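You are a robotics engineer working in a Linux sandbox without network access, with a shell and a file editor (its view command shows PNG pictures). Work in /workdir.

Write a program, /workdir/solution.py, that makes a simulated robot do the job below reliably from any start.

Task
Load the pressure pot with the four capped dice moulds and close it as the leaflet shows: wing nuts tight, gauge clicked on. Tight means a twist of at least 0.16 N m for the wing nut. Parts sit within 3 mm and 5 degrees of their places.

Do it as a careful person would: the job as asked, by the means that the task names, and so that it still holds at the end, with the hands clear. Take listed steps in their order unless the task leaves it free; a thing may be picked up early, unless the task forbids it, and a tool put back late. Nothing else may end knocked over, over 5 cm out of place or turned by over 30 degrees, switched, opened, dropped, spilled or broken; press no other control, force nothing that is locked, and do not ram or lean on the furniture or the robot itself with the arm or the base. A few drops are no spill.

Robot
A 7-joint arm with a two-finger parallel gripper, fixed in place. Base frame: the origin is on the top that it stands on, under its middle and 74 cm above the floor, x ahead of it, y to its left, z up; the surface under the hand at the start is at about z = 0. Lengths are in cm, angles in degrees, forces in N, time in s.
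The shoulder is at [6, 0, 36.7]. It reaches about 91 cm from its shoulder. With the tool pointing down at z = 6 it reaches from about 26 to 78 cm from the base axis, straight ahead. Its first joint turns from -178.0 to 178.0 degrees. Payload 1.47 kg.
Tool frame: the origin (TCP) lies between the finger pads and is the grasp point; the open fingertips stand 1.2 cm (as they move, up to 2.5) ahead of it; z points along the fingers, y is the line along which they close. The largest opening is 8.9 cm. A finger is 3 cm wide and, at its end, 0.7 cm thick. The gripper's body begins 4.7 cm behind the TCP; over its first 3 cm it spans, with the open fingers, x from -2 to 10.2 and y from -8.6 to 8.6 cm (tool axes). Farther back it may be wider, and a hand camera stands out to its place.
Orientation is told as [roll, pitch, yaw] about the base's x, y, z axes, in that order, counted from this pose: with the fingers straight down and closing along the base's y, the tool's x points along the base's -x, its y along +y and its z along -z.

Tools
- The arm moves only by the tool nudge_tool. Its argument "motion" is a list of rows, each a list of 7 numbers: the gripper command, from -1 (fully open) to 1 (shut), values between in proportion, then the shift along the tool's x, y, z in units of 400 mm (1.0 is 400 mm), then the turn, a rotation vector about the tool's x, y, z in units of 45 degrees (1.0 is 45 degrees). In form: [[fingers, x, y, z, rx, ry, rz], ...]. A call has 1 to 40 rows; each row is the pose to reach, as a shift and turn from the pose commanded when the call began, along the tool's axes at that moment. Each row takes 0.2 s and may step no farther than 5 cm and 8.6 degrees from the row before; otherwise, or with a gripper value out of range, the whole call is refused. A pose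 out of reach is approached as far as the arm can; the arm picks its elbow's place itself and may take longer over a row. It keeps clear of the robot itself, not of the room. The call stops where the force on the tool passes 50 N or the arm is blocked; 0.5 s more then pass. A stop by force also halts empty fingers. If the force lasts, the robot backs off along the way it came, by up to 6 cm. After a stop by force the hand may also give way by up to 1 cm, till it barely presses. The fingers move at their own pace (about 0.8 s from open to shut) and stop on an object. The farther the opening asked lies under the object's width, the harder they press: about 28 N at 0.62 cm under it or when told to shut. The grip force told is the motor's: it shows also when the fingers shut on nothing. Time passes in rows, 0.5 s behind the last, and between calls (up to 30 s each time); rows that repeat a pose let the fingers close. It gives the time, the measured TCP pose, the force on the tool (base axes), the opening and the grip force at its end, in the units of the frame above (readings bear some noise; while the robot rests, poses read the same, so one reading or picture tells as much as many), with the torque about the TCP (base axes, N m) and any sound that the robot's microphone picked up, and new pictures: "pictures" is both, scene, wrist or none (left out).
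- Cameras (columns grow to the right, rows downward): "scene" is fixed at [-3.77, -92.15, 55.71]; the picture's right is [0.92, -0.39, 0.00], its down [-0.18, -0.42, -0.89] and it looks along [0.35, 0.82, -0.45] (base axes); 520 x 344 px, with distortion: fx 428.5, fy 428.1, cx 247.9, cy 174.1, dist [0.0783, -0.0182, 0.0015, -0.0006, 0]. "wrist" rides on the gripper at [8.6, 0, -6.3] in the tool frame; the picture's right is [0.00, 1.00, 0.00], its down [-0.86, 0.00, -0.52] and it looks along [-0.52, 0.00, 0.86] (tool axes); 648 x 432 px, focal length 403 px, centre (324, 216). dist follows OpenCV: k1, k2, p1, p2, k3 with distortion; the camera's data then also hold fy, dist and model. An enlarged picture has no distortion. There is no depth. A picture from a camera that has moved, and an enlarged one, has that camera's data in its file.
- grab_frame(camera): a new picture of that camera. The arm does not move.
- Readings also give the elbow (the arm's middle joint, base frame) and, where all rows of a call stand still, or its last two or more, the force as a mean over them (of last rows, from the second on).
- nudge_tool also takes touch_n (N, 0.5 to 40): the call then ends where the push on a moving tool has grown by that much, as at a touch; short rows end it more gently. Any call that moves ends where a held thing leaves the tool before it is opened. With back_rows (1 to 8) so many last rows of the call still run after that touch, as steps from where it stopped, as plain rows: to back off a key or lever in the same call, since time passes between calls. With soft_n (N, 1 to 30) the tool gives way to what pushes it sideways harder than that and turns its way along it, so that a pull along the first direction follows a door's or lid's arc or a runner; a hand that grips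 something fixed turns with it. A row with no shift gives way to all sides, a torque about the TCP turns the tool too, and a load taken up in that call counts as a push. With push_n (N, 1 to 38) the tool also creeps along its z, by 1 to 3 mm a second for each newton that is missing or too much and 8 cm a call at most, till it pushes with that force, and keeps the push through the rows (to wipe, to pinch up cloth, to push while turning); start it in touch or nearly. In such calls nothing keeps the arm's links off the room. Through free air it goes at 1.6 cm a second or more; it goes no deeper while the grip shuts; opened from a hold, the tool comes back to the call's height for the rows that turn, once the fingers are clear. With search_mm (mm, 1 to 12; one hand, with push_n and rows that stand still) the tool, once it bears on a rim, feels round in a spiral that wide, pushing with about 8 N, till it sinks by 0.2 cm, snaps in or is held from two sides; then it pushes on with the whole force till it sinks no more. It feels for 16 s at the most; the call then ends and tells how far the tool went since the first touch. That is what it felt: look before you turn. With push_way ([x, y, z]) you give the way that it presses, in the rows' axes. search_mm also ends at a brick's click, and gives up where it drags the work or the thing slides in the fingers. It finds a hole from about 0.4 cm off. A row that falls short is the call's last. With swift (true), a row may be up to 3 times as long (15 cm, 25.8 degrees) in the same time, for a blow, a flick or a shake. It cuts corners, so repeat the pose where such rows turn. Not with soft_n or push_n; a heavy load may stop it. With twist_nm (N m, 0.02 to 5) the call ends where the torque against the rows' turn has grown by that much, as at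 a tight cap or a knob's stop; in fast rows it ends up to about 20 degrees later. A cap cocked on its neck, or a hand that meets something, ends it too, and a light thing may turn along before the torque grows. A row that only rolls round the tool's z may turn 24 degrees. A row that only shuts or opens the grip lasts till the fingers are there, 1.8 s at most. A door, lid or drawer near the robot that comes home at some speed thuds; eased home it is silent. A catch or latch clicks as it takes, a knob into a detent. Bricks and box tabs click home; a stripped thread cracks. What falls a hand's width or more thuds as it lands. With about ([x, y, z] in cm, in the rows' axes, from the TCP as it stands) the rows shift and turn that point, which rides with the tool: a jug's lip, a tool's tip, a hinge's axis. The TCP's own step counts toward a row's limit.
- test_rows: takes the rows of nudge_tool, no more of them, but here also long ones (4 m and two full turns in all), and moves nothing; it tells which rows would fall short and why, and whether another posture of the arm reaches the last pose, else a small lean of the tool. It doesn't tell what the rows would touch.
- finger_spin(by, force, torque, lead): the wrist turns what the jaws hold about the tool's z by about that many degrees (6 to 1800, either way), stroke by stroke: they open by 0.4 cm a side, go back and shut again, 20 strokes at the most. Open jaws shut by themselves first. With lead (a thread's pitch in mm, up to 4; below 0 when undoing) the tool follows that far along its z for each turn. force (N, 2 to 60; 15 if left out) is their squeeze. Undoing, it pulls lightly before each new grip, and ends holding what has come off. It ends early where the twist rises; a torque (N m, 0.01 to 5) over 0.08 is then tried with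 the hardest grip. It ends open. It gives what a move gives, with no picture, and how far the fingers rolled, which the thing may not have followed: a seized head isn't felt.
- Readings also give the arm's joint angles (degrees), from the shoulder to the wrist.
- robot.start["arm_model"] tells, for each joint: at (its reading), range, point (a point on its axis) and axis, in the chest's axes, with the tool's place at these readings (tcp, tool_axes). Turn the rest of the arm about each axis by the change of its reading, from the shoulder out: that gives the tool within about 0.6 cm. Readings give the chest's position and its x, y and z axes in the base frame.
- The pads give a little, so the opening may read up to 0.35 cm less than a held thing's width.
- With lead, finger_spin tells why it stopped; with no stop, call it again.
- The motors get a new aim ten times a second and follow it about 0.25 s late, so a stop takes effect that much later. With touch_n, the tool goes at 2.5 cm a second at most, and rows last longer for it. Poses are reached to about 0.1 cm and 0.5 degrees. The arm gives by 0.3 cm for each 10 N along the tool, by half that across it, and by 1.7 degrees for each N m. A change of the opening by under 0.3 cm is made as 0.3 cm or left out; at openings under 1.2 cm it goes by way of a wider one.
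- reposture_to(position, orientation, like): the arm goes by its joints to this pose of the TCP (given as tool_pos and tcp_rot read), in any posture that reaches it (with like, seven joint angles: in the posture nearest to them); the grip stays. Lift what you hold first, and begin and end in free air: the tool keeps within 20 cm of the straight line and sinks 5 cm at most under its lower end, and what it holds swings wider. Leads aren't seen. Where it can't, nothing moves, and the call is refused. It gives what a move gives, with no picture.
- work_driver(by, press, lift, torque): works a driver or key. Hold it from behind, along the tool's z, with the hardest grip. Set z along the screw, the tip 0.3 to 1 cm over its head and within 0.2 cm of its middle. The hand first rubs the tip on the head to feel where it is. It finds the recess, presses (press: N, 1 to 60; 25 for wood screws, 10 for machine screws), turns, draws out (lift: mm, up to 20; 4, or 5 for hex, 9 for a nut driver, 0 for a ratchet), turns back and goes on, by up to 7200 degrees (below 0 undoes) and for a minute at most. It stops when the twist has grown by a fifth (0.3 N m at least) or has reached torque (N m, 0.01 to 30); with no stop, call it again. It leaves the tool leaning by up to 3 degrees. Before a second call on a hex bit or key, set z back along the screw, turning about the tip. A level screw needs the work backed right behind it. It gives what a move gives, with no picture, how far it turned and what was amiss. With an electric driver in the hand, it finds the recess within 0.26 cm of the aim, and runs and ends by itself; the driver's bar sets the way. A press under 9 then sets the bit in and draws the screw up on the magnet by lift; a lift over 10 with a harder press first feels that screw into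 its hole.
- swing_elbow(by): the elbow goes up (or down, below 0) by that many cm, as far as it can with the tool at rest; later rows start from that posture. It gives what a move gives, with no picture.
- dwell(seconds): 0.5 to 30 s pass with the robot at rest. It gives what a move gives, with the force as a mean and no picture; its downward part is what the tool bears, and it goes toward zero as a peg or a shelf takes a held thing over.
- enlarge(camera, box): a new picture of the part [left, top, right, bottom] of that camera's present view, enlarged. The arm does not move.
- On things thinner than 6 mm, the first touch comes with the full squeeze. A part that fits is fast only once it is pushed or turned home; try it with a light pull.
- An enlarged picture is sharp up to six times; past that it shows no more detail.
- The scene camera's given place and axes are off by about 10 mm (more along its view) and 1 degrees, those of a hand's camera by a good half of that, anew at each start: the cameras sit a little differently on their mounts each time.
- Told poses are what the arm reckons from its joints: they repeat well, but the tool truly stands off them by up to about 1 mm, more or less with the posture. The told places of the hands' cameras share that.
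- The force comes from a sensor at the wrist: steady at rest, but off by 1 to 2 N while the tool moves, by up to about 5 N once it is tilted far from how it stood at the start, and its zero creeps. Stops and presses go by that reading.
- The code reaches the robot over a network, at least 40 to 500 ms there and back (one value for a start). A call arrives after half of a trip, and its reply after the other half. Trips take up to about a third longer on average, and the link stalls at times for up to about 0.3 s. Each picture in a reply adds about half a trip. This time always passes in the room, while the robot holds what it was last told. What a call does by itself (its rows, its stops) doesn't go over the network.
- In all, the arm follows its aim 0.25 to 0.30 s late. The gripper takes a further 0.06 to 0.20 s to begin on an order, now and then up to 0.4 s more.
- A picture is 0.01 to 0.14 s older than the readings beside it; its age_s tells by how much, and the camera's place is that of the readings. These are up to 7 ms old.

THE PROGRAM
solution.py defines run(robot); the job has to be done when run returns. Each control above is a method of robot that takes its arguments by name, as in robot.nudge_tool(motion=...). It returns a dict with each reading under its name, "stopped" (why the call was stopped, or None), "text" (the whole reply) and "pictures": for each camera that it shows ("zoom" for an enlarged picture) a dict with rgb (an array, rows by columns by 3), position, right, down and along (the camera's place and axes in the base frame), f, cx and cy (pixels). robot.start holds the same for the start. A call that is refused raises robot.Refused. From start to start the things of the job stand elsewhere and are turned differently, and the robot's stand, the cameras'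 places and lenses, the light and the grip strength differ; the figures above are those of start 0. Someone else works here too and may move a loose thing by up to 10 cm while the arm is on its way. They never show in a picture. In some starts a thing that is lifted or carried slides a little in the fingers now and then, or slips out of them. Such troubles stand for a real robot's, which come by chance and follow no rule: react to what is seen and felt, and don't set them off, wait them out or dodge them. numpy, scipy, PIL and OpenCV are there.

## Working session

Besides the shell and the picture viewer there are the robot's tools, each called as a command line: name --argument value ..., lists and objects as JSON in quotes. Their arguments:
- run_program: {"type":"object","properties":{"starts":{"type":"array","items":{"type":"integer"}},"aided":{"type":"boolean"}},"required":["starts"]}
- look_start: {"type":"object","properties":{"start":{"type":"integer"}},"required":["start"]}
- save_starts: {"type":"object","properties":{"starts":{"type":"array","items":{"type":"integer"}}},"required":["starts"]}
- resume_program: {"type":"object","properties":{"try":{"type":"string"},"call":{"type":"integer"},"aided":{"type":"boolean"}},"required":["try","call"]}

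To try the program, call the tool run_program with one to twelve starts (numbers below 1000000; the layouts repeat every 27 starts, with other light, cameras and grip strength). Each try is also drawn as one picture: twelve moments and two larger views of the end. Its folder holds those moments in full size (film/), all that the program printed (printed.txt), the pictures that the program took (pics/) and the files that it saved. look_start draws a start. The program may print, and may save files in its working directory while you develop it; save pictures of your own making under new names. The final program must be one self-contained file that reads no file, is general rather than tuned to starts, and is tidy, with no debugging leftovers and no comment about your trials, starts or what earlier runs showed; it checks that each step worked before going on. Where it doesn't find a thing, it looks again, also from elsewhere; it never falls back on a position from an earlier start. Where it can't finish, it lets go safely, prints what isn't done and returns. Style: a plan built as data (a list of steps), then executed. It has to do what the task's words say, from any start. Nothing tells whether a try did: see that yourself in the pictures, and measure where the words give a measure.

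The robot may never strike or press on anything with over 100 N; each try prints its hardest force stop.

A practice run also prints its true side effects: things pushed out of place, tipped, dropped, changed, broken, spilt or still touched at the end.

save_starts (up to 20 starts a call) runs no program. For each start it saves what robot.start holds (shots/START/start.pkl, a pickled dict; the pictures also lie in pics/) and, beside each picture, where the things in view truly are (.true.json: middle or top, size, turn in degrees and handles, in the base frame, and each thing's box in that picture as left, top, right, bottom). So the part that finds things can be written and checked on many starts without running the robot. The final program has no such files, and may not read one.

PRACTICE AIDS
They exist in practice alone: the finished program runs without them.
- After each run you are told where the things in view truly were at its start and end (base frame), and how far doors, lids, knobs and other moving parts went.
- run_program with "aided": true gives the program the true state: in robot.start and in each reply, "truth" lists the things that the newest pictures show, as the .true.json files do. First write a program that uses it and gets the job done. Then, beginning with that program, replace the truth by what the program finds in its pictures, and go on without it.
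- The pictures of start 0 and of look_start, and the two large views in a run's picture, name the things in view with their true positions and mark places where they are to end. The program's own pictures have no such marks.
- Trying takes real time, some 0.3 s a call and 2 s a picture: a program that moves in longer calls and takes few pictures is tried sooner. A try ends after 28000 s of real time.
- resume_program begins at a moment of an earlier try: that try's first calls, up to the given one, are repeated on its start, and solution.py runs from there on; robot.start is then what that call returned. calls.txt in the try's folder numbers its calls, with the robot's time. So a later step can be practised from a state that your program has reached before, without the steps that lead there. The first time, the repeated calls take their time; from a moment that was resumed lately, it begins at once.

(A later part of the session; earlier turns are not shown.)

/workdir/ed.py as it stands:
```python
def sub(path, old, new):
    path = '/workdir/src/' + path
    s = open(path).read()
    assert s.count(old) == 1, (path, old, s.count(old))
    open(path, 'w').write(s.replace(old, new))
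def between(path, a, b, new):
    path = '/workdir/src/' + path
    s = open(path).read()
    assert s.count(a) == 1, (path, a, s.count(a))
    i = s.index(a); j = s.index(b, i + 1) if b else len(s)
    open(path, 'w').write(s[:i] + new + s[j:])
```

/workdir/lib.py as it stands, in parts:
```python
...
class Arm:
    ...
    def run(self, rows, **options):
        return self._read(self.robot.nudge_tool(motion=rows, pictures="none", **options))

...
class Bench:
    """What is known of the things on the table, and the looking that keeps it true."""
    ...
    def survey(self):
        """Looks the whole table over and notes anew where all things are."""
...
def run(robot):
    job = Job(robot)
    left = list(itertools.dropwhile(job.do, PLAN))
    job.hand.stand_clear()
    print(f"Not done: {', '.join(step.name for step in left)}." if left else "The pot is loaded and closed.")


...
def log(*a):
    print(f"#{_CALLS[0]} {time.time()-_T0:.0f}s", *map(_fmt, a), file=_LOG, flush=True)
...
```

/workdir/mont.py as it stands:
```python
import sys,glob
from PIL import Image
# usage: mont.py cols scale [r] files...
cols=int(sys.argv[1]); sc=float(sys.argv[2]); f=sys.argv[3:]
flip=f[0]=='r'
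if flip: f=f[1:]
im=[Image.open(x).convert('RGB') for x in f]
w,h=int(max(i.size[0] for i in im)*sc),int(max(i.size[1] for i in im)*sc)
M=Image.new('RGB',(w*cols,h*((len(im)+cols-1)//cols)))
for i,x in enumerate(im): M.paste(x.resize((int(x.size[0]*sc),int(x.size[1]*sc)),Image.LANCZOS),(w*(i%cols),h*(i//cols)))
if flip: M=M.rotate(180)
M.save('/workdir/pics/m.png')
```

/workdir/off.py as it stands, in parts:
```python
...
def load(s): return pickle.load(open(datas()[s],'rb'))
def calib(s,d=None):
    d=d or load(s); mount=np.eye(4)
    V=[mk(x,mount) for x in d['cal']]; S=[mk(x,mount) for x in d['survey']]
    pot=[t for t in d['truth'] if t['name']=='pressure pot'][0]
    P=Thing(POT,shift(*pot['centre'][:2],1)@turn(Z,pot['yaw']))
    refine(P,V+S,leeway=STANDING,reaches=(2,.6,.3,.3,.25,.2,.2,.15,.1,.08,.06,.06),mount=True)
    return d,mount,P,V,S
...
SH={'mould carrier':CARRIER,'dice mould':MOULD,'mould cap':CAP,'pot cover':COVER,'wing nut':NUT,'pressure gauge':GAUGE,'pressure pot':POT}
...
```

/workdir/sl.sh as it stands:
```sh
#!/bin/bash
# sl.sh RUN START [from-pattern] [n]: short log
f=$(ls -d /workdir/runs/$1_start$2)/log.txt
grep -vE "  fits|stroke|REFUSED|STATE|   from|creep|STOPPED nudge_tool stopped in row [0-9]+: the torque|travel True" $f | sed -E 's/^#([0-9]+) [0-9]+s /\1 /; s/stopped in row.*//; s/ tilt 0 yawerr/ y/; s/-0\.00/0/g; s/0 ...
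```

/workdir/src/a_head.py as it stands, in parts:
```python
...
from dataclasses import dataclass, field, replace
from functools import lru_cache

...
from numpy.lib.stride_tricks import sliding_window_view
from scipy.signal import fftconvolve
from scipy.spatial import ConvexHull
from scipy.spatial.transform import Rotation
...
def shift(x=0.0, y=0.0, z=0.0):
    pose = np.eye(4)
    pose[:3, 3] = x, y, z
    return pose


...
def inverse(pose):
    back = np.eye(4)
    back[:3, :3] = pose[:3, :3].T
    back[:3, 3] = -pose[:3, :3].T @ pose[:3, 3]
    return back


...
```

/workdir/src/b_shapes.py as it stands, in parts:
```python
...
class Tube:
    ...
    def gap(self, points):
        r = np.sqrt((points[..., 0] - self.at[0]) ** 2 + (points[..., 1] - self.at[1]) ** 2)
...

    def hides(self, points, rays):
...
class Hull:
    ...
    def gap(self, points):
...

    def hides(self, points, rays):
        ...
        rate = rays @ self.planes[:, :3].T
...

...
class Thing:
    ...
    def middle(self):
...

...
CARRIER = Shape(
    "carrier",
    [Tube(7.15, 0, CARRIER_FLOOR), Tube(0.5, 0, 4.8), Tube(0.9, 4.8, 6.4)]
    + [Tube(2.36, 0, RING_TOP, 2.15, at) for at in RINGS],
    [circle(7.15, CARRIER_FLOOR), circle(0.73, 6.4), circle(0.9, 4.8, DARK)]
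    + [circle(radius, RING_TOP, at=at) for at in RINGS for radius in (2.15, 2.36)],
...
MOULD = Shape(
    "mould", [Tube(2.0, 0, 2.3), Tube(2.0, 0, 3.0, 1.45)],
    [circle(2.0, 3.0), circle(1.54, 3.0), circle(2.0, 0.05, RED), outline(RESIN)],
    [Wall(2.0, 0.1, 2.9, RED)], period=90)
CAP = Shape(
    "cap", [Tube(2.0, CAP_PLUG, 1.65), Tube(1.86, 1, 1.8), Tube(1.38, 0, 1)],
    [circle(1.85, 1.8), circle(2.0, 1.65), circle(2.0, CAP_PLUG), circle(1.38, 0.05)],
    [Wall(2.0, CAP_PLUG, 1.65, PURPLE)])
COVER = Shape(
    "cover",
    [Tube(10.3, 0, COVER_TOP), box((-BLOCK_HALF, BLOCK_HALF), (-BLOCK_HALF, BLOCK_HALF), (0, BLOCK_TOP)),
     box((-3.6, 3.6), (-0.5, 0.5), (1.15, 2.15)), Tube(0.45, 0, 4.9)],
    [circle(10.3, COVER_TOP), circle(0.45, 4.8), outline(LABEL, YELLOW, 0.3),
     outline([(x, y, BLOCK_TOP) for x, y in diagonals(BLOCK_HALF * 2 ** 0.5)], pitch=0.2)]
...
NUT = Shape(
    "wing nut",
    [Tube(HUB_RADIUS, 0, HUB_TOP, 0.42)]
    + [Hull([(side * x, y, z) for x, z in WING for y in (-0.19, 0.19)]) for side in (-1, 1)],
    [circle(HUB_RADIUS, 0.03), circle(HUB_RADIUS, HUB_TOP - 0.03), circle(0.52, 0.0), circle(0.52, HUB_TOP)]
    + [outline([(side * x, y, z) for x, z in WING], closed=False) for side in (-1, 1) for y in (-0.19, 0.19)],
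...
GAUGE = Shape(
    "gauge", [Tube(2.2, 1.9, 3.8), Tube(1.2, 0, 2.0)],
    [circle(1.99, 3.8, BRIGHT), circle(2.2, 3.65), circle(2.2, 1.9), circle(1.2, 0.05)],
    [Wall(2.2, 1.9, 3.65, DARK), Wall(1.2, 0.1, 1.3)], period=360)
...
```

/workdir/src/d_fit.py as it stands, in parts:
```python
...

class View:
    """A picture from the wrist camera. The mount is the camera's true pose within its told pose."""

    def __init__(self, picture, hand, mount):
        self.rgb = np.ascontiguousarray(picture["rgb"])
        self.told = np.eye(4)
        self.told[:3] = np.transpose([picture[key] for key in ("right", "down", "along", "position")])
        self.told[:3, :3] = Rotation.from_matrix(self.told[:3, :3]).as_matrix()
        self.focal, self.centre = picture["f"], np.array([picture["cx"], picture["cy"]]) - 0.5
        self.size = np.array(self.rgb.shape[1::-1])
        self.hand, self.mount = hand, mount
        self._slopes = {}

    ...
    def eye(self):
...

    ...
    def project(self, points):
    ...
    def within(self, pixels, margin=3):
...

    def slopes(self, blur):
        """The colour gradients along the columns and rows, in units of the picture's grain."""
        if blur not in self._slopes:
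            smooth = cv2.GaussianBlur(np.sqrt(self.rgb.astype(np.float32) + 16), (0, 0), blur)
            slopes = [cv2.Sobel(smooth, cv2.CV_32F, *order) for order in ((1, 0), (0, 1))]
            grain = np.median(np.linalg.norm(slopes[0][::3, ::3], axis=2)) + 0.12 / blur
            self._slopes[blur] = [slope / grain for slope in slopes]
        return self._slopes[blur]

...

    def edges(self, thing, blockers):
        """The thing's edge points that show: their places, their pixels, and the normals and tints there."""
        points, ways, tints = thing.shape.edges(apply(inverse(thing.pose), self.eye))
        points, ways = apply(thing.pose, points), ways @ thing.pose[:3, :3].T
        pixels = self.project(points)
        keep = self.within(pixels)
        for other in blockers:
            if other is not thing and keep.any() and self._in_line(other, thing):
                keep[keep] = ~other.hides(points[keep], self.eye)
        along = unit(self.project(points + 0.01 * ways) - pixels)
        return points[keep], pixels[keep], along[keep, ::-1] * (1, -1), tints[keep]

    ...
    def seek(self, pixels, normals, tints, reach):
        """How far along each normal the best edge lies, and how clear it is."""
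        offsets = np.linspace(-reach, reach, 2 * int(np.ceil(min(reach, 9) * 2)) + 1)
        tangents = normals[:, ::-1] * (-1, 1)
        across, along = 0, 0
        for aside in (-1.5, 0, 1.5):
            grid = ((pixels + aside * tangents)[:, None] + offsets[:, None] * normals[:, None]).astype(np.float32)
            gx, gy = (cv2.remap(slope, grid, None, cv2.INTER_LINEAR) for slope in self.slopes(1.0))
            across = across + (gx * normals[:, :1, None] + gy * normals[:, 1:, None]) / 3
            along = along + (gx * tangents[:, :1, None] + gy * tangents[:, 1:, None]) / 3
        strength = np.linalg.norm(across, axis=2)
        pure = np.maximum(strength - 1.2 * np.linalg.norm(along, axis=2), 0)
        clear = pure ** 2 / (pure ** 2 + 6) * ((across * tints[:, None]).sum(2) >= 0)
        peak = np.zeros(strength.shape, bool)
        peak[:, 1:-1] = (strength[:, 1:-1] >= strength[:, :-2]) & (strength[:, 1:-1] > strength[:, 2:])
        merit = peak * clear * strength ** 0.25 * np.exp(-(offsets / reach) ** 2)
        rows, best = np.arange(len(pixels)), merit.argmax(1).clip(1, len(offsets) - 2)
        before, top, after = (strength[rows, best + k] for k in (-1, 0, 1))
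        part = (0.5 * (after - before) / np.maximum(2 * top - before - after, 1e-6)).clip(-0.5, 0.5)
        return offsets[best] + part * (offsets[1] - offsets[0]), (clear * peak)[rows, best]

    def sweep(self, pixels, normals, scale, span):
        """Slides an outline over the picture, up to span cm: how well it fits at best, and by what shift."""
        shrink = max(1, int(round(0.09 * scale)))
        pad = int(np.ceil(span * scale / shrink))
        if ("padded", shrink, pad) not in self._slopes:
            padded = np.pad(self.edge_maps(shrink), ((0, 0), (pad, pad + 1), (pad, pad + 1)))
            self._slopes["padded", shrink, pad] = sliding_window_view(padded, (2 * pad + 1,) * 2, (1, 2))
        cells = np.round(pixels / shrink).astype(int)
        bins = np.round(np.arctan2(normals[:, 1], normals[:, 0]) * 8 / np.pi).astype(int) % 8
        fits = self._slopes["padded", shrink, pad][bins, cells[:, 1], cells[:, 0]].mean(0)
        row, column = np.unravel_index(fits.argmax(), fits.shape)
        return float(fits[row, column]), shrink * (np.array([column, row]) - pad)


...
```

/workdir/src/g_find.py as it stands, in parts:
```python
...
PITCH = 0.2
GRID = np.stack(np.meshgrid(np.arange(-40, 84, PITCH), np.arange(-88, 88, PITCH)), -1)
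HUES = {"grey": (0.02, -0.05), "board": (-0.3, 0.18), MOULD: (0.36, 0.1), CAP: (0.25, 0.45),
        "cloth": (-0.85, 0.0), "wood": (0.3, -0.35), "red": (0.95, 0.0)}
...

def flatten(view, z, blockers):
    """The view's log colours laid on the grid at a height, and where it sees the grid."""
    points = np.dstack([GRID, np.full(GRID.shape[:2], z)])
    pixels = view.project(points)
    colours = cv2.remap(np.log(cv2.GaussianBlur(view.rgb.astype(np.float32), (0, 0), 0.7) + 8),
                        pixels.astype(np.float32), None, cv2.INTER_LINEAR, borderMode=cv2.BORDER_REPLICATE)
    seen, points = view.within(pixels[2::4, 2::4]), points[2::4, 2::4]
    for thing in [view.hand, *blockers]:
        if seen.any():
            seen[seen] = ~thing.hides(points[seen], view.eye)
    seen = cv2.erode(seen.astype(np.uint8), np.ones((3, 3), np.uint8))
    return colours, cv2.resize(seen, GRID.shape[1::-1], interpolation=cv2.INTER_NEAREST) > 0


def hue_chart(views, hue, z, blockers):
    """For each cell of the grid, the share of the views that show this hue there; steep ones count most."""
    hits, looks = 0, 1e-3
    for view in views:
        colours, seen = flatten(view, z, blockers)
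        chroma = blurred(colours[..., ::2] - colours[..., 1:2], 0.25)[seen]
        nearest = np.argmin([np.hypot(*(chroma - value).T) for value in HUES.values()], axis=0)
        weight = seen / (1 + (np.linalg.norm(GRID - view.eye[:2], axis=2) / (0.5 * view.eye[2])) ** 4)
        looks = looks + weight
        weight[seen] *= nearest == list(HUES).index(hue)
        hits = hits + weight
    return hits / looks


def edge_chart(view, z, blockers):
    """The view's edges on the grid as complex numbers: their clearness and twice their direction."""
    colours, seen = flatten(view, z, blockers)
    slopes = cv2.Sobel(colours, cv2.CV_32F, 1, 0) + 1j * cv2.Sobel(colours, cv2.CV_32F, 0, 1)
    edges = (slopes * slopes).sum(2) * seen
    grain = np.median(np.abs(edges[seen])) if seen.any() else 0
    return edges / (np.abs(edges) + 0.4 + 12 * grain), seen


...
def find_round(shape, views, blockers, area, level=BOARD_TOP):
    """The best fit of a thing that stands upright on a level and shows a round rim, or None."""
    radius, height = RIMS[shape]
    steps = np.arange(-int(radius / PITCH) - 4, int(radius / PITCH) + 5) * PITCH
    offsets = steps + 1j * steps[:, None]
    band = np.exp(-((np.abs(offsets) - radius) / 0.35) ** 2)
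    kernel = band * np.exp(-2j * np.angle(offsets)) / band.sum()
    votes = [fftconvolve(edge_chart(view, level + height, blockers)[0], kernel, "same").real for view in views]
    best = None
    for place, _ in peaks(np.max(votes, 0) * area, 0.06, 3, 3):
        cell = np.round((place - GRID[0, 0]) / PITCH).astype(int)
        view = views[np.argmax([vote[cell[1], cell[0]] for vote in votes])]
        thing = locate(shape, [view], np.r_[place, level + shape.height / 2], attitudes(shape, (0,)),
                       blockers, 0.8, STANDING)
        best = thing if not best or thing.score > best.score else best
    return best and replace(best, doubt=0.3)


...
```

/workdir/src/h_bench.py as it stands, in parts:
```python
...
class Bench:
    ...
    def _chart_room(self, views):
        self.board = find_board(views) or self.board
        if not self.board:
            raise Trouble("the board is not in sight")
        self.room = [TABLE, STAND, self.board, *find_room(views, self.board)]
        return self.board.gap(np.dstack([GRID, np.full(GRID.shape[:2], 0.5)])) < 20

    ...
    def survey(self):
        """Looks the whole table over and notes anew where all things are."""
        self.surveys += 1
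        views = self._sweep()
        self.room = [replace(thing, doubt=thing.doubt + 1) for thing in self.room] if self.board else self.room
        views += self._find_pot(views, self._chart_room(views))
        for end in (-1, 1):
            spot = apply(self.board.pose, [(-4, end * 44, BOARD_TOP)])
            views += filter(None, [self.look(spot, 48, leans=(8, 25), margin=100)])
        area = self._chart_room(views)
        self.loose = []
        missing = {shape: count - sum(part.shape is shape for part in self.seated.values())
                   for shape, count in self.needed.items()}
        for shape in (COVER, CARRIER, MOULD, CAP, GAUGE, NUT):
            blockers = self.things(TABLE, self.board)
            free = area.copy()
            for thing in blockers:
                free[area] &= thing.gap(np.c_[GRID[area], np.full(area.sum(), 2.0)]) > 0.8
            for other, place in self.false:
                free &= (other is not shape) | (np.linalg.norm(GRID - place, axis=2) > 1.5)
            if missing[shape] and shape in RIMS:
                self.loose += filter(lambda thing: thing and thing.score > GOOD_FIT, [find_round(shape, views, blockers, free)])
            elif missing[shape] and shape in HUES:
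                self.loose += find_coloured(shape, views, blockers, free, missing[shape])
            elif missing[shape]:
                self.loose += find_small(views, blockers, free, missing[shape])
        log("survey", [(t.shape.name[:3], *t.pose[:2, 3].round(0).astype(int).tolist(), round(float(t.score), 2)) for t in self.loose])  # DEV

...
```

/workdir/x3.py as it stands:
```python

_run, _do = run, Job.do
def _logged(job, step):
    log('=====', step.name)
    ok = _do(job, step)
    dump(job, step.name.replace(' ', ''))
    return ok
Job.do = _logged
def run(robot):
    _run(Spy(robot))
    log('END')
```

```bash
cd /workdir && grep -hE " (inspect|hover|gripped|in hand|base|check|anchor) " runs/024_start{1,2,8,12}/log.txt | wc -l; for s in 1 2 8 12; do echo "--- $s"; ./sl.sh 024 $s "=====" 2000 150 | grep -E "pot \[|check (mould|carr)|TROUBLE|inspect mould" | head -14; done
```

```text
362
--- 1
52 pot [26.53 -19.98 1.00] -89.97 .73 mount [.50 -.05 -.36] [-.29 .12 .04]
103 check carrier [.05 .01 .08] [.17 -.55 .15] .49 | err [-.01 .08 .08] y -.66
110 inspect mould 2 [18.50 12.14 2.62] tilt .55 score .77 | err [0 .04 .12] y .45
151 check mould 1 [-.03 .15 .29] [1.84 .49 .36] .67 | err [.12 .08 .29] y -.58
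160 inspect mould 2 [18.45 19.49 2.50] tilt 0 score .52 | err [-.05 -.01 0] y -13.15
197 check mould 2 [.07 -.11 .18] [-.47 .03 -5.27] .72 | err [-.02 .05 .18] y .49
197 TROUBLE mould 2 it does not sit in its place
205 inspect mould 2 [29.61 -16.96 3.94] tilt 2.22 score .69 | err [.01 .04 .14] y .53
237 check mould 2 [-.06 .10 .17] [-.17 -1.43 -.25] .63 | err [.04 .05 .18] y -.08
244 inspect mould 2 [30 18.19 2.65] tilt .77 score .65 | err [0 .09 .15] y -.06
300 check mould 3 [-.14 -.05 .23] [1.02 .77 -.47] .65 | err [-.01 -.01 .23] y -.32
308 inspect mould 2 [25.93 12.12 2.50] tilt 0 score .62 | err [-.07 .02 0] y .67
374 check mould 4 [-.03 -.04 .19] [-.38 .54 -.37] .73 | err [.01 -.03 .19] y -.10
991 TROUBLE wing nut 4 there is no way to grasp it
--- 2
52 pot [26.54 -10.01 1.00] -89.54 .70 mount [1.13 .32 -.23] [.36 .03 .16]
103 check carrier [.02 .06 0] [.23 -.20 -.09] .56 | err [.04 -.04 0] y .07
110 inspect mould 2 [25.99 22.15 2.50] tilt 0 score .70 | err [-.01 .05 0] y .01
151 check mould 1 [-.05 .04 .17] [1.25 .88 4.53] .63 | err [.07 -.01 .17] y .16
151 TROUBLE mould 1 it does not sit in its place
158 inspect mould 2 [29.67 -12.96 3.95] tilt 1.20 score .67 | err [.07 .04 .15] y -.30
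189 check mould 1 [-.01 .02 .09] [-.42 2.05 -.78] .61 | err [.04 -.08 .09] y -.32
197 inspect mould 2 [18.51 29.47 2.70] tilt .41 score .80 | err [.01 -.03 .20] y .29
254 check mould 2 [0 .25 .13] [.78 -.98 -.63] .66 | err [.16 0 .13] y .13
263 inspect mould 2 [18.51 22.13 2.65] tilt .90 score .65 | err [.01 .03 .15] y .43
271 TROUBLE mould 3 it is no longer where it was
279 inspect mould 2 [18.82 19.56 2.50] tilt 0 score .10 | err [-.18 2.76 0] y 39.26
285 inspect mould 2 [38.41 39.23 1.69] tilt .50 score .81 | err [-.09 .03 .19] y -.10
355 check mould 3 [-.16 .24 .11] [1.22 -.40 .24] .66 | err [.22 -.03 .11] y -.01
--- 8
50 pot [25.79 -11.66 1.00] -135.21 .73 mount [-.16 -.01 -.08] [.19 -.32 .32]
102 check carrier [-.03 .06 .03] [.33 -.14 .10] .57 | err [-.05 .04 .03] y .22
110 inspect mould 2 [42.79 16.67 2.61] tilt .43 score .84 | err [-.11 -.03 .11] y -.07
190 TROUBLE mould 1 it does not go in
194 TROUBLE mould 1 there is no way to its place
198 TROUBLE mould 1 there is no way to its place
202 TROUBLE mould 1 there is no way to its place
206 TROUBLE mould 1 there is no way to its place
210 TROUBLE mould 1 there is no way to its place
214 TROUBLE mould 1 there is no way to its place
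218 TROUBLE mould 1 there is no way to its place
--- 12
52 pot [26.53 -9.97 1.00] -90.05 .71 mount [.34 .03 .27] [.35 -.28 -.63]
103 check carrier [-.03 .10 0] [-.03 -.27 .05] .54 | err [-.03 .07 0] y -.20
110 inspect mould 2 [25.96 22.15 2.63] tilt 1.97 score .66 | err [-.04 .05 .13] y -.66
148 check mould 1 [.02 -.06 .13] [1.12 -1.11 -.66] .60 | err [.06 .09 .13] y -.64
156 inspect mould 2 [18.50 22.10 2.62] tilt .32 score .83 | err [0 0 .12] y .04
194 check mould 2 [-.04 -.02 .25] [.04 .16 .41] .65 | err [-.05 -.02 .25] y -.44
201 inspect mould 2 [26.06 29.53 2.50] tilt 0 score .81 | err [.06 .03 0] y .20
250 check mould 3 [-.05 .15 .18] [.83 .25 -1.57] .63 | err [-.02 -.01 .18] y -.37
258 inspect mould 2 [18.41 29.47 2.50] tilt 0 score .69 | err [-.09 -.03 0] y -.19
313 check mould 4 [-.03 .04 .15] [.21 .69 9.32] .68 | err [-.04 .07 .15] y -.57
313 TROUBLE mould 4 it does not sit in its place
321 inspect mould 2 [23.36 -13.01 3.95] tilt 1.12 score .68 | err [-.04 .09 .15] y .48
352 check mould 4 [-.01 -.02 .17] [-.05 1.10 .39] .65 | err [-.04 .07 .17] y -.52
```

```bash
cd /workdir && ./sl.sh 024 8 "= mould 1" 26 150; grep STOPPED runs/024_start7/log.txt | cut -c1-200 | head -3; ./sl.sh 024 2 "= cap 2" 400 150 | awk '/ down /{n++; if(n>4) next} !/ down /{n=0} {print}' | head -36; ls runs/024_start8/pics/*.png | tail -8 | tr '\n' ' '
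```

```text
102 ===== mould 1
110 inspect mould 2 [42.79 16.67 2.61] tilt .43 score .84 | err [-.11 -.03 .11] y -.07
115 hover [.01 .01 0] .82 | err [-.10 -.02 .11] y -.10
121 grip 3.89 16.40 [.50 -.30 0] [.03 -.02 .08]
122 gripped [-.16 .04 .13] [-.13 .15 .03] .76 | err [-.01 -.02 .13] y -.02
133 in hand [.06 .02 .02] [-.06 .02 .01] .76 | err [-.03 -.08 .19] tilt 1 yawerr .32
134 anchor [.02 .01 0] .60 | err [.02 .05 -.05] y -.04
134 base .53 | err [-.01 .12 0] y 1.03
138 down [0 0] [-.02 -.09 .67] [.40 0 -.70] [-.01, .06, -.02] 
141 down [.05 .10] [.01 .03 .69] [0 -1.30 -.20] [.0, .05, -.01] 
144 down [.15 .05] [.08 -.01 .70] [.20 -.20 -.50] [.01, .1, -.02] 
147 down [-.15 .10] [-.11 .04 .64] [.20 -.10 .50] [-.01, .03, .0] 
151 down [.05 .20] [.03 .14 .70] [-.20 0 .40] [.0, .06, -.01] 
155 down [.15 -.20] [.15 -.23 .62] [0 .10 -.50] [.01, .07, -.02] 
159 down [-.20 -.10] [-.16 -.16 .48] [.30 -1.70 1.00] [-.06, .03, .01] 
162 down [.25 0] [.29 .01 .86] [.30 .50 .40] [-.02, .05, -.01] 
166 down [-.20 .15] [-.18 .04 .56] [.70 -1.90 .80] [-.1, .04, -.01] 
169 down [-.10 .25] [-.11 .24 .72] [.30 .40 .50] [-.03, .1, -.02] 
172 down [.15 .20] [.14 .21 .85] [-.10 .40 1.40] [.01, .09, -.01] 
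175 down [-.05 -.25] [-.05 -.21 .51] [.10 .80 1.30] [.0, .09, -.01] 
178 down [.20 -.10] [.17 -.11 .81] [.10 .60 .60] [-.05, .05, -.01] 
181 down [-.30 -.05] [-.28 -.11 .53] [.30 .20 .40] [-.01, .06, -.01] 
184 down [-.30 .15] [-.27 .21 .61] [.20 .30 .20] [-.02, .05, -.02] 
188 down [-.05 -.35] [-.08 -.35 .53] [.40 .70 1.90] [-.02, .06, -.02] 
190 TROUBLE mould 1 it does not go in
190   travel False None [39, 36, -86, 158, -109, -30, -19] [26, -16, 10]
#214 700s STOPPED nudge_tool stopped in row 3: the held thing left the tool; the commanded pose is now the measured one
520 ===== cap 2
527 inspect cap 2 [45.38 33.49 1.90] tilt 0 score .74 | err [-.02 .09 0] y 0
534 hover [.08 -.05 0] .69 | err [.06 .04 0] y 0
539 grip 3.87 21.20 [.30 -.70 .30] [-.01 .01 -.04]
540 gripped [-.04 -.07 -.18] [.15 -.51 -.01] .69 | err [.05 .15 .01] tilt 3 yawerr 0
552 in hand [.05 .03 0] [.15 .17 0] .66 | err [.16 .04 0] tilt 3 yawerr 0
553 anchor [.19 .10 0] .57 | err [.19 .01 -.04] y -.12
553 base .27 | err [.60 -.29 .01] y -4.90
557 down [0 0] [.01 .03 .54] [.10 .10 1.10] [.03, .01, .01] 
561 down [0 -.15] [-.03 -.11 .51] [.10 .20 1.20] [-.03, .01, .0] 
564 down [.15 .05] [.20 .09 .51] [.40 -.10 1.70] [.05, .07, .01] 
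568 down [-.15 .10] [-.06 .08 .50] [.40 -.30 1.30] [.03, .07, .0] 
614 TROUBLE cap 2 it does not go in
621 in hand [-.03 -.02 .07] [.19 -.65 0] .71 | err [.08 .14 -.05] tilt 2 yawerr 0
633 inspect cap 2 [37.38 7.92 1.90] tilt 0 score .53 | err [.18 .02 0] y 0
639 hover [.01 0 0] .73 | err [.19 .02 0] y 0
642 grip 3.85 16.80 [.50 -.50 0] [0 .01 .04]
643 gripped [-.07 -.08 -.03] [-.06 -1.03 0] .75 | err [.09 .11 0] y 0
654 in hand [-.02 -.01 .05] [-.02 -.04 0] .75 | err [.15 .09 .03] y 0
655 anchor [-.01 -.03 0] .63 | err [.18 -.02 -.04] y -.13
655 base .23 | err [.53 -.18 .01] y -4.89
659 down [0 0] [.07 -.01 .60] [0 .20 1.50] [-.03, .0, .01] 
663 down [-.10 0] [-.12 -.03 .58] [.20 -.10 1.10] [.04, .02, .01] 
667 down [.05 .15] [.13 .10 .58] [.10 -.50 1.50] [.07, .03, .01] 
671 down [-.10 .15] [-.10 .14 .47] [-.20 -.30 .50] [.06, -.01, .0] 
720   travel False 1 [-80, 30, 96, 157, 118, -49, -12] [29, -5, 16]
725   travel False 1 [-76, 34, 96, 159, 114, -54, -14] [28, -6, 16]
733 check cap 2 [-.09 -.27 .14] [.49 .13 -.02] .71 | err [.15 .01 .14] y 0
733 ===== cap 3
740 inspect cap 2 [34.78 21.44 2.00] tilt 1.49 score .70 | err [.08 .04 .10] y 0
745 hover [-.04 .01 0] .82 | err [.04 .06 .10] y 0
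751 grip 3.85 17.20 [0 -.10 0] [-.04 -.02 .04]
752 gripped [-.08 -.03 0] [-.02 -.29 0] .76 | err [-.03 .09 .17] y 0
767 in hand [.09 0 .03] [-.03 .19 0] .73 | err [.15 -.01 .21] y 0
768 anchor [.01 .06 0] .55 | err [.19 .04 -.04] y -.16
768 base .25 | err [.57 .28 .01] y -6.05
runs/024_start8/pics/119_zoom.png runs/024_start8/pics/124_zoom.png runs/024_start8/pics/128_zoom.png runs/024_start8/pics/133_zoom.png runs/024_start8/pics/139_zoom.png runs/024_start8/pics/147_zoom.png runs/024_start8/pics/159_zoom.png runs/024_start8/pics/160_wrist.png 
```

```bash
cd /workdir && ls runs/024_start8/film; python mont.py 2 0.85 runs/024_start8/pics/159_zoom.png runs/024_start8/pics/160_wrist.png $(ls runs/024_start8/film/* | tail -2)
```

```text
00_0s.png
01_17s.png
02_42s.png
03_61s.png
04_134s.png
05_190s.png
06_242s.png
07_287s.png
08_338s.png
09_397s.png
10_491s.png
11_574s.png
```

View /workdir/pics/m.png

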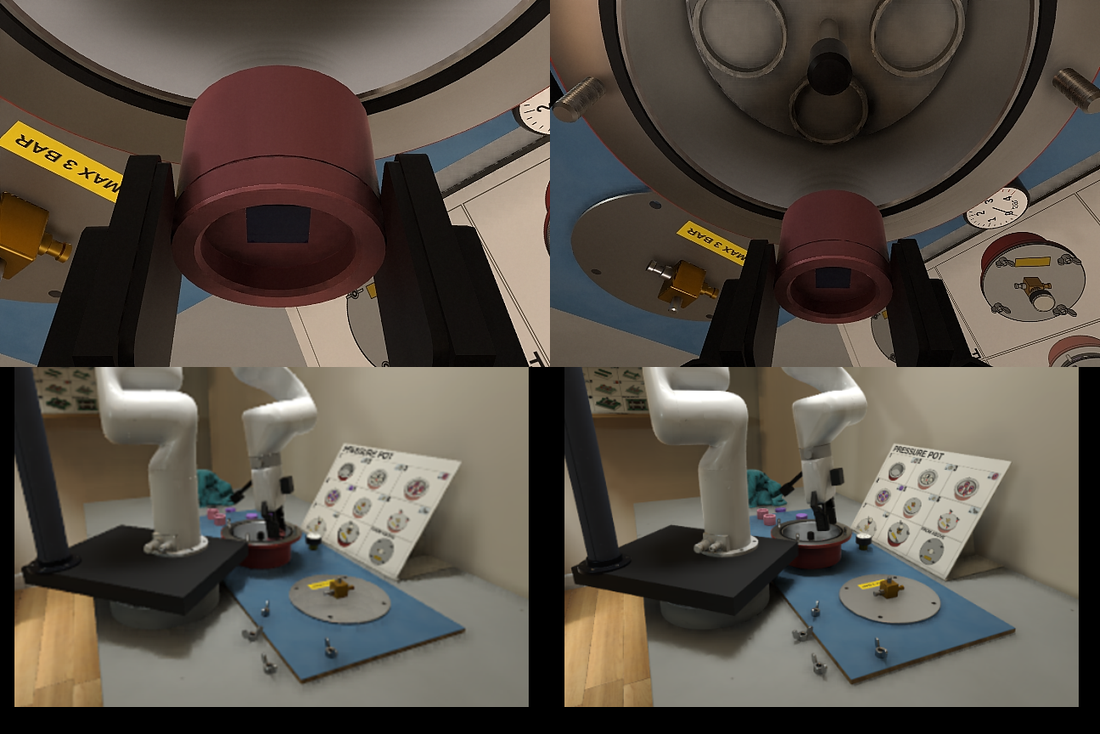

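```bash
cd /workdir && cat > t19.py <<'EOF'
from off import *
import resource, cProfile, pstats
d,mount,P,V,S=calib(2)
rss=lambda: resource.getrusage(resource.RUSAGE_SELF).ru_maxrss//1024
print('loaded',rss(),len(V),len(S))
class A: mount=mount; pass
b=Bench(A(),{COVER:1,CARRIER:1,MOULD:4,CAP:4,GAUGE:1,NUT:4})
b.seated['pot']=P
b._sweep=lambda: list(S); b.looks=lambda *a,**k: list(V[:4]); b.look=lambda *a,**k: None; b.surveys=1
t=time.process_time(); cProfile.run('b.survey()','/tmp/prof'); print('peak MB',rss(),'cpu',time.process_time()-t)
pstats.Stats('/tmp/prof').sort_stats('tottime').print_stats(9)
EOF
python t19.py 2>&1 | cut -c1-330 | grep -v '^$'
```

```text
loaded 563 6 6
#0 9s pot [26.51 -10.05 1.00] -89.80 0.73 mount [1.16 0.31 -0.17] [0.40 0.01 0.21]
#0 30s survey [('cov', 40, -48, 0.83), ('car', 23, 11, 0.69), ('mou', 26, 22, 0.63), ('mou', 38, 39, 0.63), ('mou', 19, 22, 0.62), ('mou', 19, 30, 0.6), ('cap', 45, -19, 0.77), ('cap', 34, 33, 0.77), ('cap', 35, 21, 0.77), ('cap', 45, 33, 0.76), ('gau', 44, -8, 0.62), ('win', 15, -30, 0.66), ('win', 10, -30, 0.6), ('win', 12, -4
peak MB 810 cpu 31.063973224
Thu Dec 24 12:06:01 2026    /tmp/prof
         815861 function calls (814305 primitive calls) in 25.816 seconds
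   Ordered by: internal time
   List reduced from 353 to 9 due to restriction <9>
   ncalls  tottime  percall  cumtime  percall filename:lineno(function)
    50872    5.462    0.000    5.462    0.000 {method 'reduce' of 'numpy.ufunc' objects}
    19193    1.921    0.000    1.930    0.000 /workdir/lib.py:54(apply)
     1006    1.920    0.002    3.650    0.004 /workdir/lib.py:495(project)
        6    1.785    0.297    7.947    1.325 /workdir/lib.py:1126(hue_chart)
     8276    1.529    0.000    3.583    0.000 /workdir/lib.py:155(hides)
       36    1.401    0.039    1.501    0.042 /workdir/lib.py:152(gap)
      108    1.374    0.013    1.374    0.013 {built-in method scipy.fft._pocketfft.pypocketfft.c2c}
      154    1.126    0.007    1.126    0.007 /workdir/lib.py:114(gap)
     1562    0.843    0.001    0.843    0.001 {remap}
```

```bash
cd /workdir && python - <<'EOF'
from ed import *
between('d_fit.py', '    def slopes(self, blur):', '    def edges(self, thing', '''    @cached_property
    def slopes(self):
        """The colour gradients along the columns and rows, in sixteenths of the picture's grain."""
        smooth = cv2.GaussianBlur(np.sqrt(self.rgb.astype(np.float32) + 16), (0, 0), 1.0)
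        slopes = [cv2.Sobel(smooth, cv2.CV_32F, *order) for order in ((1, 0), (0, 1))]
        grain = np.median(np.linalg.norm(slopes[0][::3, ::3], axis=2)) + 0.12
        return [np.rint(16 / grain * slope).astype(np.int16) for slope in slopes]

    def edge_maps(self, shrink):
        """For each of eight directions, how much (up to 255) each pixel of a shrunk picture looks like an edge across it."""
        if shrink not in self._maps:
            gx, gy = (cv2.GaussianBlur(slope.astype(np.float32), (0, 0), 0.7) / 13 for slope in self.slopes)
            xx, xy, yy = (np.einsum("ijk,ijk->ij", *pair) for pair in ((gx, gx), (gx, gy), (gy, gy)))
            strength, direction = np.hypot(xx - yy, 2 * xy), np.arctan2(2 * xy, xx - yy)
            reach, maps = np.ones((shrink | 1, shrink | 1), np.uint8), []
            for k in range(8):
                match = 255 * strength / (strength + 16) * np.maximum(np.cos(direction - k * np.pi / 4), 0) ** 2
                maps.append(cv2.GaussianBlur(cv2.dilate(match.astype(np.uint8), reach), (0, 0), 0.4 * shrink)[::shrink, ::shrink])
            self._maps[shrink] = np.pad(maps, ((0, 0), (SLIDE, SLIDE + 1), (SLIDE, SLIDE + 1)))
        return self._maps[shrink]

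''')
sub('d_fit.py', 'self._slopes = {}', 'self._maps = {}')
sub('d_fit.py', 'cv2.INTER_LINEAR) for slope in self.slopes(1.0))', 'cv2.INTER_LINEAR) / 16 for slope in self.slopes)')
between('d_fit.py', '        pad = int(np.ceil(span', '        row, column =', '''        pad = min(int(np.ceil(span * scale / shrink)), SLIDE)
        windows = sliding_window_view(self.edge_maps(shrink), (2 * pad + 1,) * 2, (1, 2))
        cells = np.round(pixels / shrink).astype(int) + SLIDE - pad
        bins = np.round(np.arctan2(normals[:, 1], normals[:, 0]) * 8 / np.pi).astype(int) % 8
        fits = windows[bins, cells[:, 1], cells[:, 0]].sum(0, np.int32) / (255 * len(pixels))
''')
sub('d_fit.py', '\nclass View:', '\nSLIDE = 36\n\n\nclass View:')
sub('a_head.py', 'from functools import lru_cache', 'from functools import cached_property, lru_cache')
sub('a_head.py', 'from scipy.signal import fftconvolve\n', '')
between('g_find.py', 'def flatten(', 'def edge_chart(', '''def log_colours(view, blur):
    return np.log(cv2.GaussianBlur(view.rgb.astype(np.float32), (0, 0), blur) + 8)


def flatten(view, image, z, blockers):
    """An image in the view's pixels laid on the grid at a height, and where the view sees the grid."""
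    lens = np.array([(view.focal, 0, view.centre[0]), (0, view.focal, view.centre[1]), (0, 0, 1)])
    mapping = lens @ (inverse(view.camera) @ shift(*GRID[0, 0], z))[:3, [0, 1, 3]] * (PITCH, PITCH, 1)
    chart = cv2.warpPerspective(image, mapping, GRID.shape[1::-1], flags=cv2.INTER_LINEAR | cv2.WARP_INVERSE_MAP,
                                borderMode=cv2.BORDER_REPLICATE)
    points = np.dstack([COARSE, np.full(COARSE.shape[:2], z)])
    seen = view.within(view.project(points))
    for thing in [view.hand, *blockers]:
        if seen.any():
            seen[seen] = ~thing.hides(points[seen], view.eye)
    seen = cv2.erode(seen.astype(np.uint8), np.ones((3, 3), np.uint8))
    return chart, cv2.resize(seen, GRID.shape[1::-1], interpolation=cv2.INTER_NEAREST) > 0


def hue_chart(views, hue, z, blockers):
    """For each cell of the grid, the share of the views that show this hue there; steep ones count most."""
    hits, looks = 0, 1e-3
    for view in views:
        red, green, blue = cv2.split(log_colours(view, 2.0))
        misses = {name: cv2.magnitude(red - green - value[0], blue - green - value[1]) for name, value in HUES.items()}
        shown, seen = flatten(view, np.float32(misses[hue] <= np.min([*misses.values()], 0)), z, blockers)
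        weight = 1 / (1 + (np.linalg.norm(COARSE - view.eye[:2], axis=2) / (0.5 * view.eye[2])) ** 4)
        weight = seen * cv2.resize(np.float32(weight), GRID.shape[1::-1])
        hits, looks = hits + weight * shown, looks + weight
    return hits / looks


''')
sub('g_find.py', '''    colours, seen = flatten(view, z, blockers)
    slopes = cv2.Sobel(colours, cv2.CV_32F, 1, 0) + 1j * cv2.Sobel(colours, cv2.CV_32F, 0, 1)
    edges = (slopes * slopes).sum(2) * seen
    grain = np.median(np.abs(edges[seen])) if seen.any() else 0
    return edges / (np.abs(edges) + 0.4 + 12 * grain), seen
''', '''    colours, seen = flatten(view, log_colours(view, 0.7), z, blockers)
    slopes = cv2.Sobel(colours, cv2.CV_32F, 1, 0)[seen] + 1j * cv2.Sobel(colours, cv2.CV_32F, 0, 1)[seen]
    squares, edges = np.einsum("ij,ij->i", slopes, slopes), np.zeros(seen.shape, np.complex64)
    edges[seen] = squares / (np.abs(squares) + 0.4 + 12 * np.median(np.r_[np.abs(squares), 0]))
    return edges, seen
''')
sub('g_find.py', 'HUES = {', 'COARSE = GRID[2::4, 2::4]\nHUES = {')
between('g_find.py', '    kernel = band * np.exp', '    best = None', '''    kernel = band * np.exp(2j * np.angle(offsets)) / band.sum()
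    charts = (edge_chart(view, level + height, blockers)[0] for view in views)
    votes = [sum(cv2.filter2D(part(chart), -1, part(kernel)) for part in (np.real, np.imag)) for chart in charts]
''')
sub('h_bench.py', '''            for thing in blockers:
                free[area] &= thing.gap(np.c_[GRID[area], np.full(area.sum(), 2.0)]) > 0.8
            for other, place in self.false:
                free &= (other is not shape) | (np.linalg.norm(GRID - place, axis=2) > 1.5)
''', '''            for thing in blockers:
                free &= gap_chart(thing, 2.0) > 0.8
            for place in (place for other, place in self.false if other is shape):
                free &= np.linalg.norm(GRID - place, axis=2) > 1.5
''')
sub('h_bench.py', 'return self.board.gap(np.dstack([GRID, np.full(GRID.shape[:2], 0.5)])) < 20', 'return gap_chart(self.board, 0.5) < 20')
sub('g_find.py', 'def log_colours(', '''def gap_chart(thing, z):
    return cv2.resize(np.float32(thing.gap(np.dstack([COARSE, np.full(COARSE.shape[:2], z)]))), GRID.shape[1::-1])


def log_colours(''')
EOF
./build.sh; ./build.sh x3.py; cat > t19.py <<'EOF'
from off import *
import resource, cProfile, pstats, lib
rss=lambda: resource.getrusage(resource.RUSAGE_SELF).ru_maxrss//1024
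lib.log=lambda *a:None
print('import',rss())
for s in map(int,sys.argv[1:]):
    d=load(s); d={k:d[k] for k in ('cal','survey','truth')}
    d,mount,P,V,S=calib(s,d)
    class A: mount=mount; pass
    b=Bench(A(),{COVER:1,CARRIER:1,MOULD:4,CAP:4,GAUGE:1,NUT:4})
    b.seated['pot']=P
    b._sweep=lambda: list(S); b.looks=lambda *a,**k: list(V[:4]); b.look=lambda *a,**k: None; b.surveys=1
    t=time.process_time(); cProfile.run('b.survey()','/tmp/prof')
    T=[x for x in d['truth'] if x['name'] in SH and x['name']!='pressure pot']
    miss=[(x['name'],x['centre']) for x in T if not any(l.shape is SH[x['name']] and np.linalg.norm(l.middle[:2]-x['centre'][:2])<1.5 for l in b.loose)]
    print(s,'peak MB',rss(),'cpu',round(time.process_time()-t),'pot',round(P.score,2),len(T),len(b.loose),'missed',miss)
if len(sys.argv)==2: pstats.Stats('/tmp/prof').sort_stats('tottime').print_stats(7)
EOF
python t19.py 2 2>&1 | cut -c1-200 | grep -v '^$'; python t19.py 0 4 5 8 10 & python t19.py 11 14 15 23 26; wait
```

```text
import 96
2 peak MB 235 cpu 24 pot 0.72 15 15 missed []
Thu Dec 24 12:07:16 2026    /tmp/prof
         814355 function calls (812807 primitive calls) in 21.998 seconds
   Ordered by: internal time
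   List reduced from 293 to 7 due to restriction <7>
   ncalls  tottime  percall  cumtime  percall filename:lineno(function)
       72    8.499    0.118    8.499    0.118 {filter2D}
    50948    3.520    0.000    3.520    0.000 {method 'reduce' of 'numpy.ufunc' objects}
     8276    1.657    0.000    3.856    0.000 /workdir/lib.py:154(hides)
     6356    0.881    0.000    2.039    0.000 /workdir/lib.py:119(hides)
       98    0.610    0.006    0.610    0.006 {warpPerspective}
      134    0.521    0.004    0.521    0.004 {GaussianBlur}
        6    0.486    0.081    3.896    0.649 /workdir/lib.py:1132(hue_chart)
import 96
11 peak MB 235 cpu 23 pot 0.76 15 15 missed []
14 peak MB 262 cpu 21 pot 0.74 15 15 missed []
15 peak MB 285 cpu 20 pot 0.75 15 15 missed []
23 peak MB 285 cpu 19 pot 0.71 15 15 missed [('wing nut', [10.1, -21.2, 1.1])]
26 peak MB 295 cpu 20 pot 0.76 15 15 missed [('dice mould', [32.1, 68.8, 1.5])]
import 96
0 peak MB 243 cpu 22 pot 0.71 15 15 missed []
4 peak MB 277 cpu 22 pot 0.77 15 15 missed []
5 peak MB 277 cpu 20 pot 0.74 15 15 missed [('wing nut', [22.1, -5.2, 2.1])]
8 peak MB 277 cpu 19 pot 0.76 15 15 missed [('wing nut', [-13.6, -27.7, 1.1])]
10 peak MB 288 cpu 20 pot 0.75 15 15 missed [('wing nut', [21.5, -19.7, 2.1])]
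```

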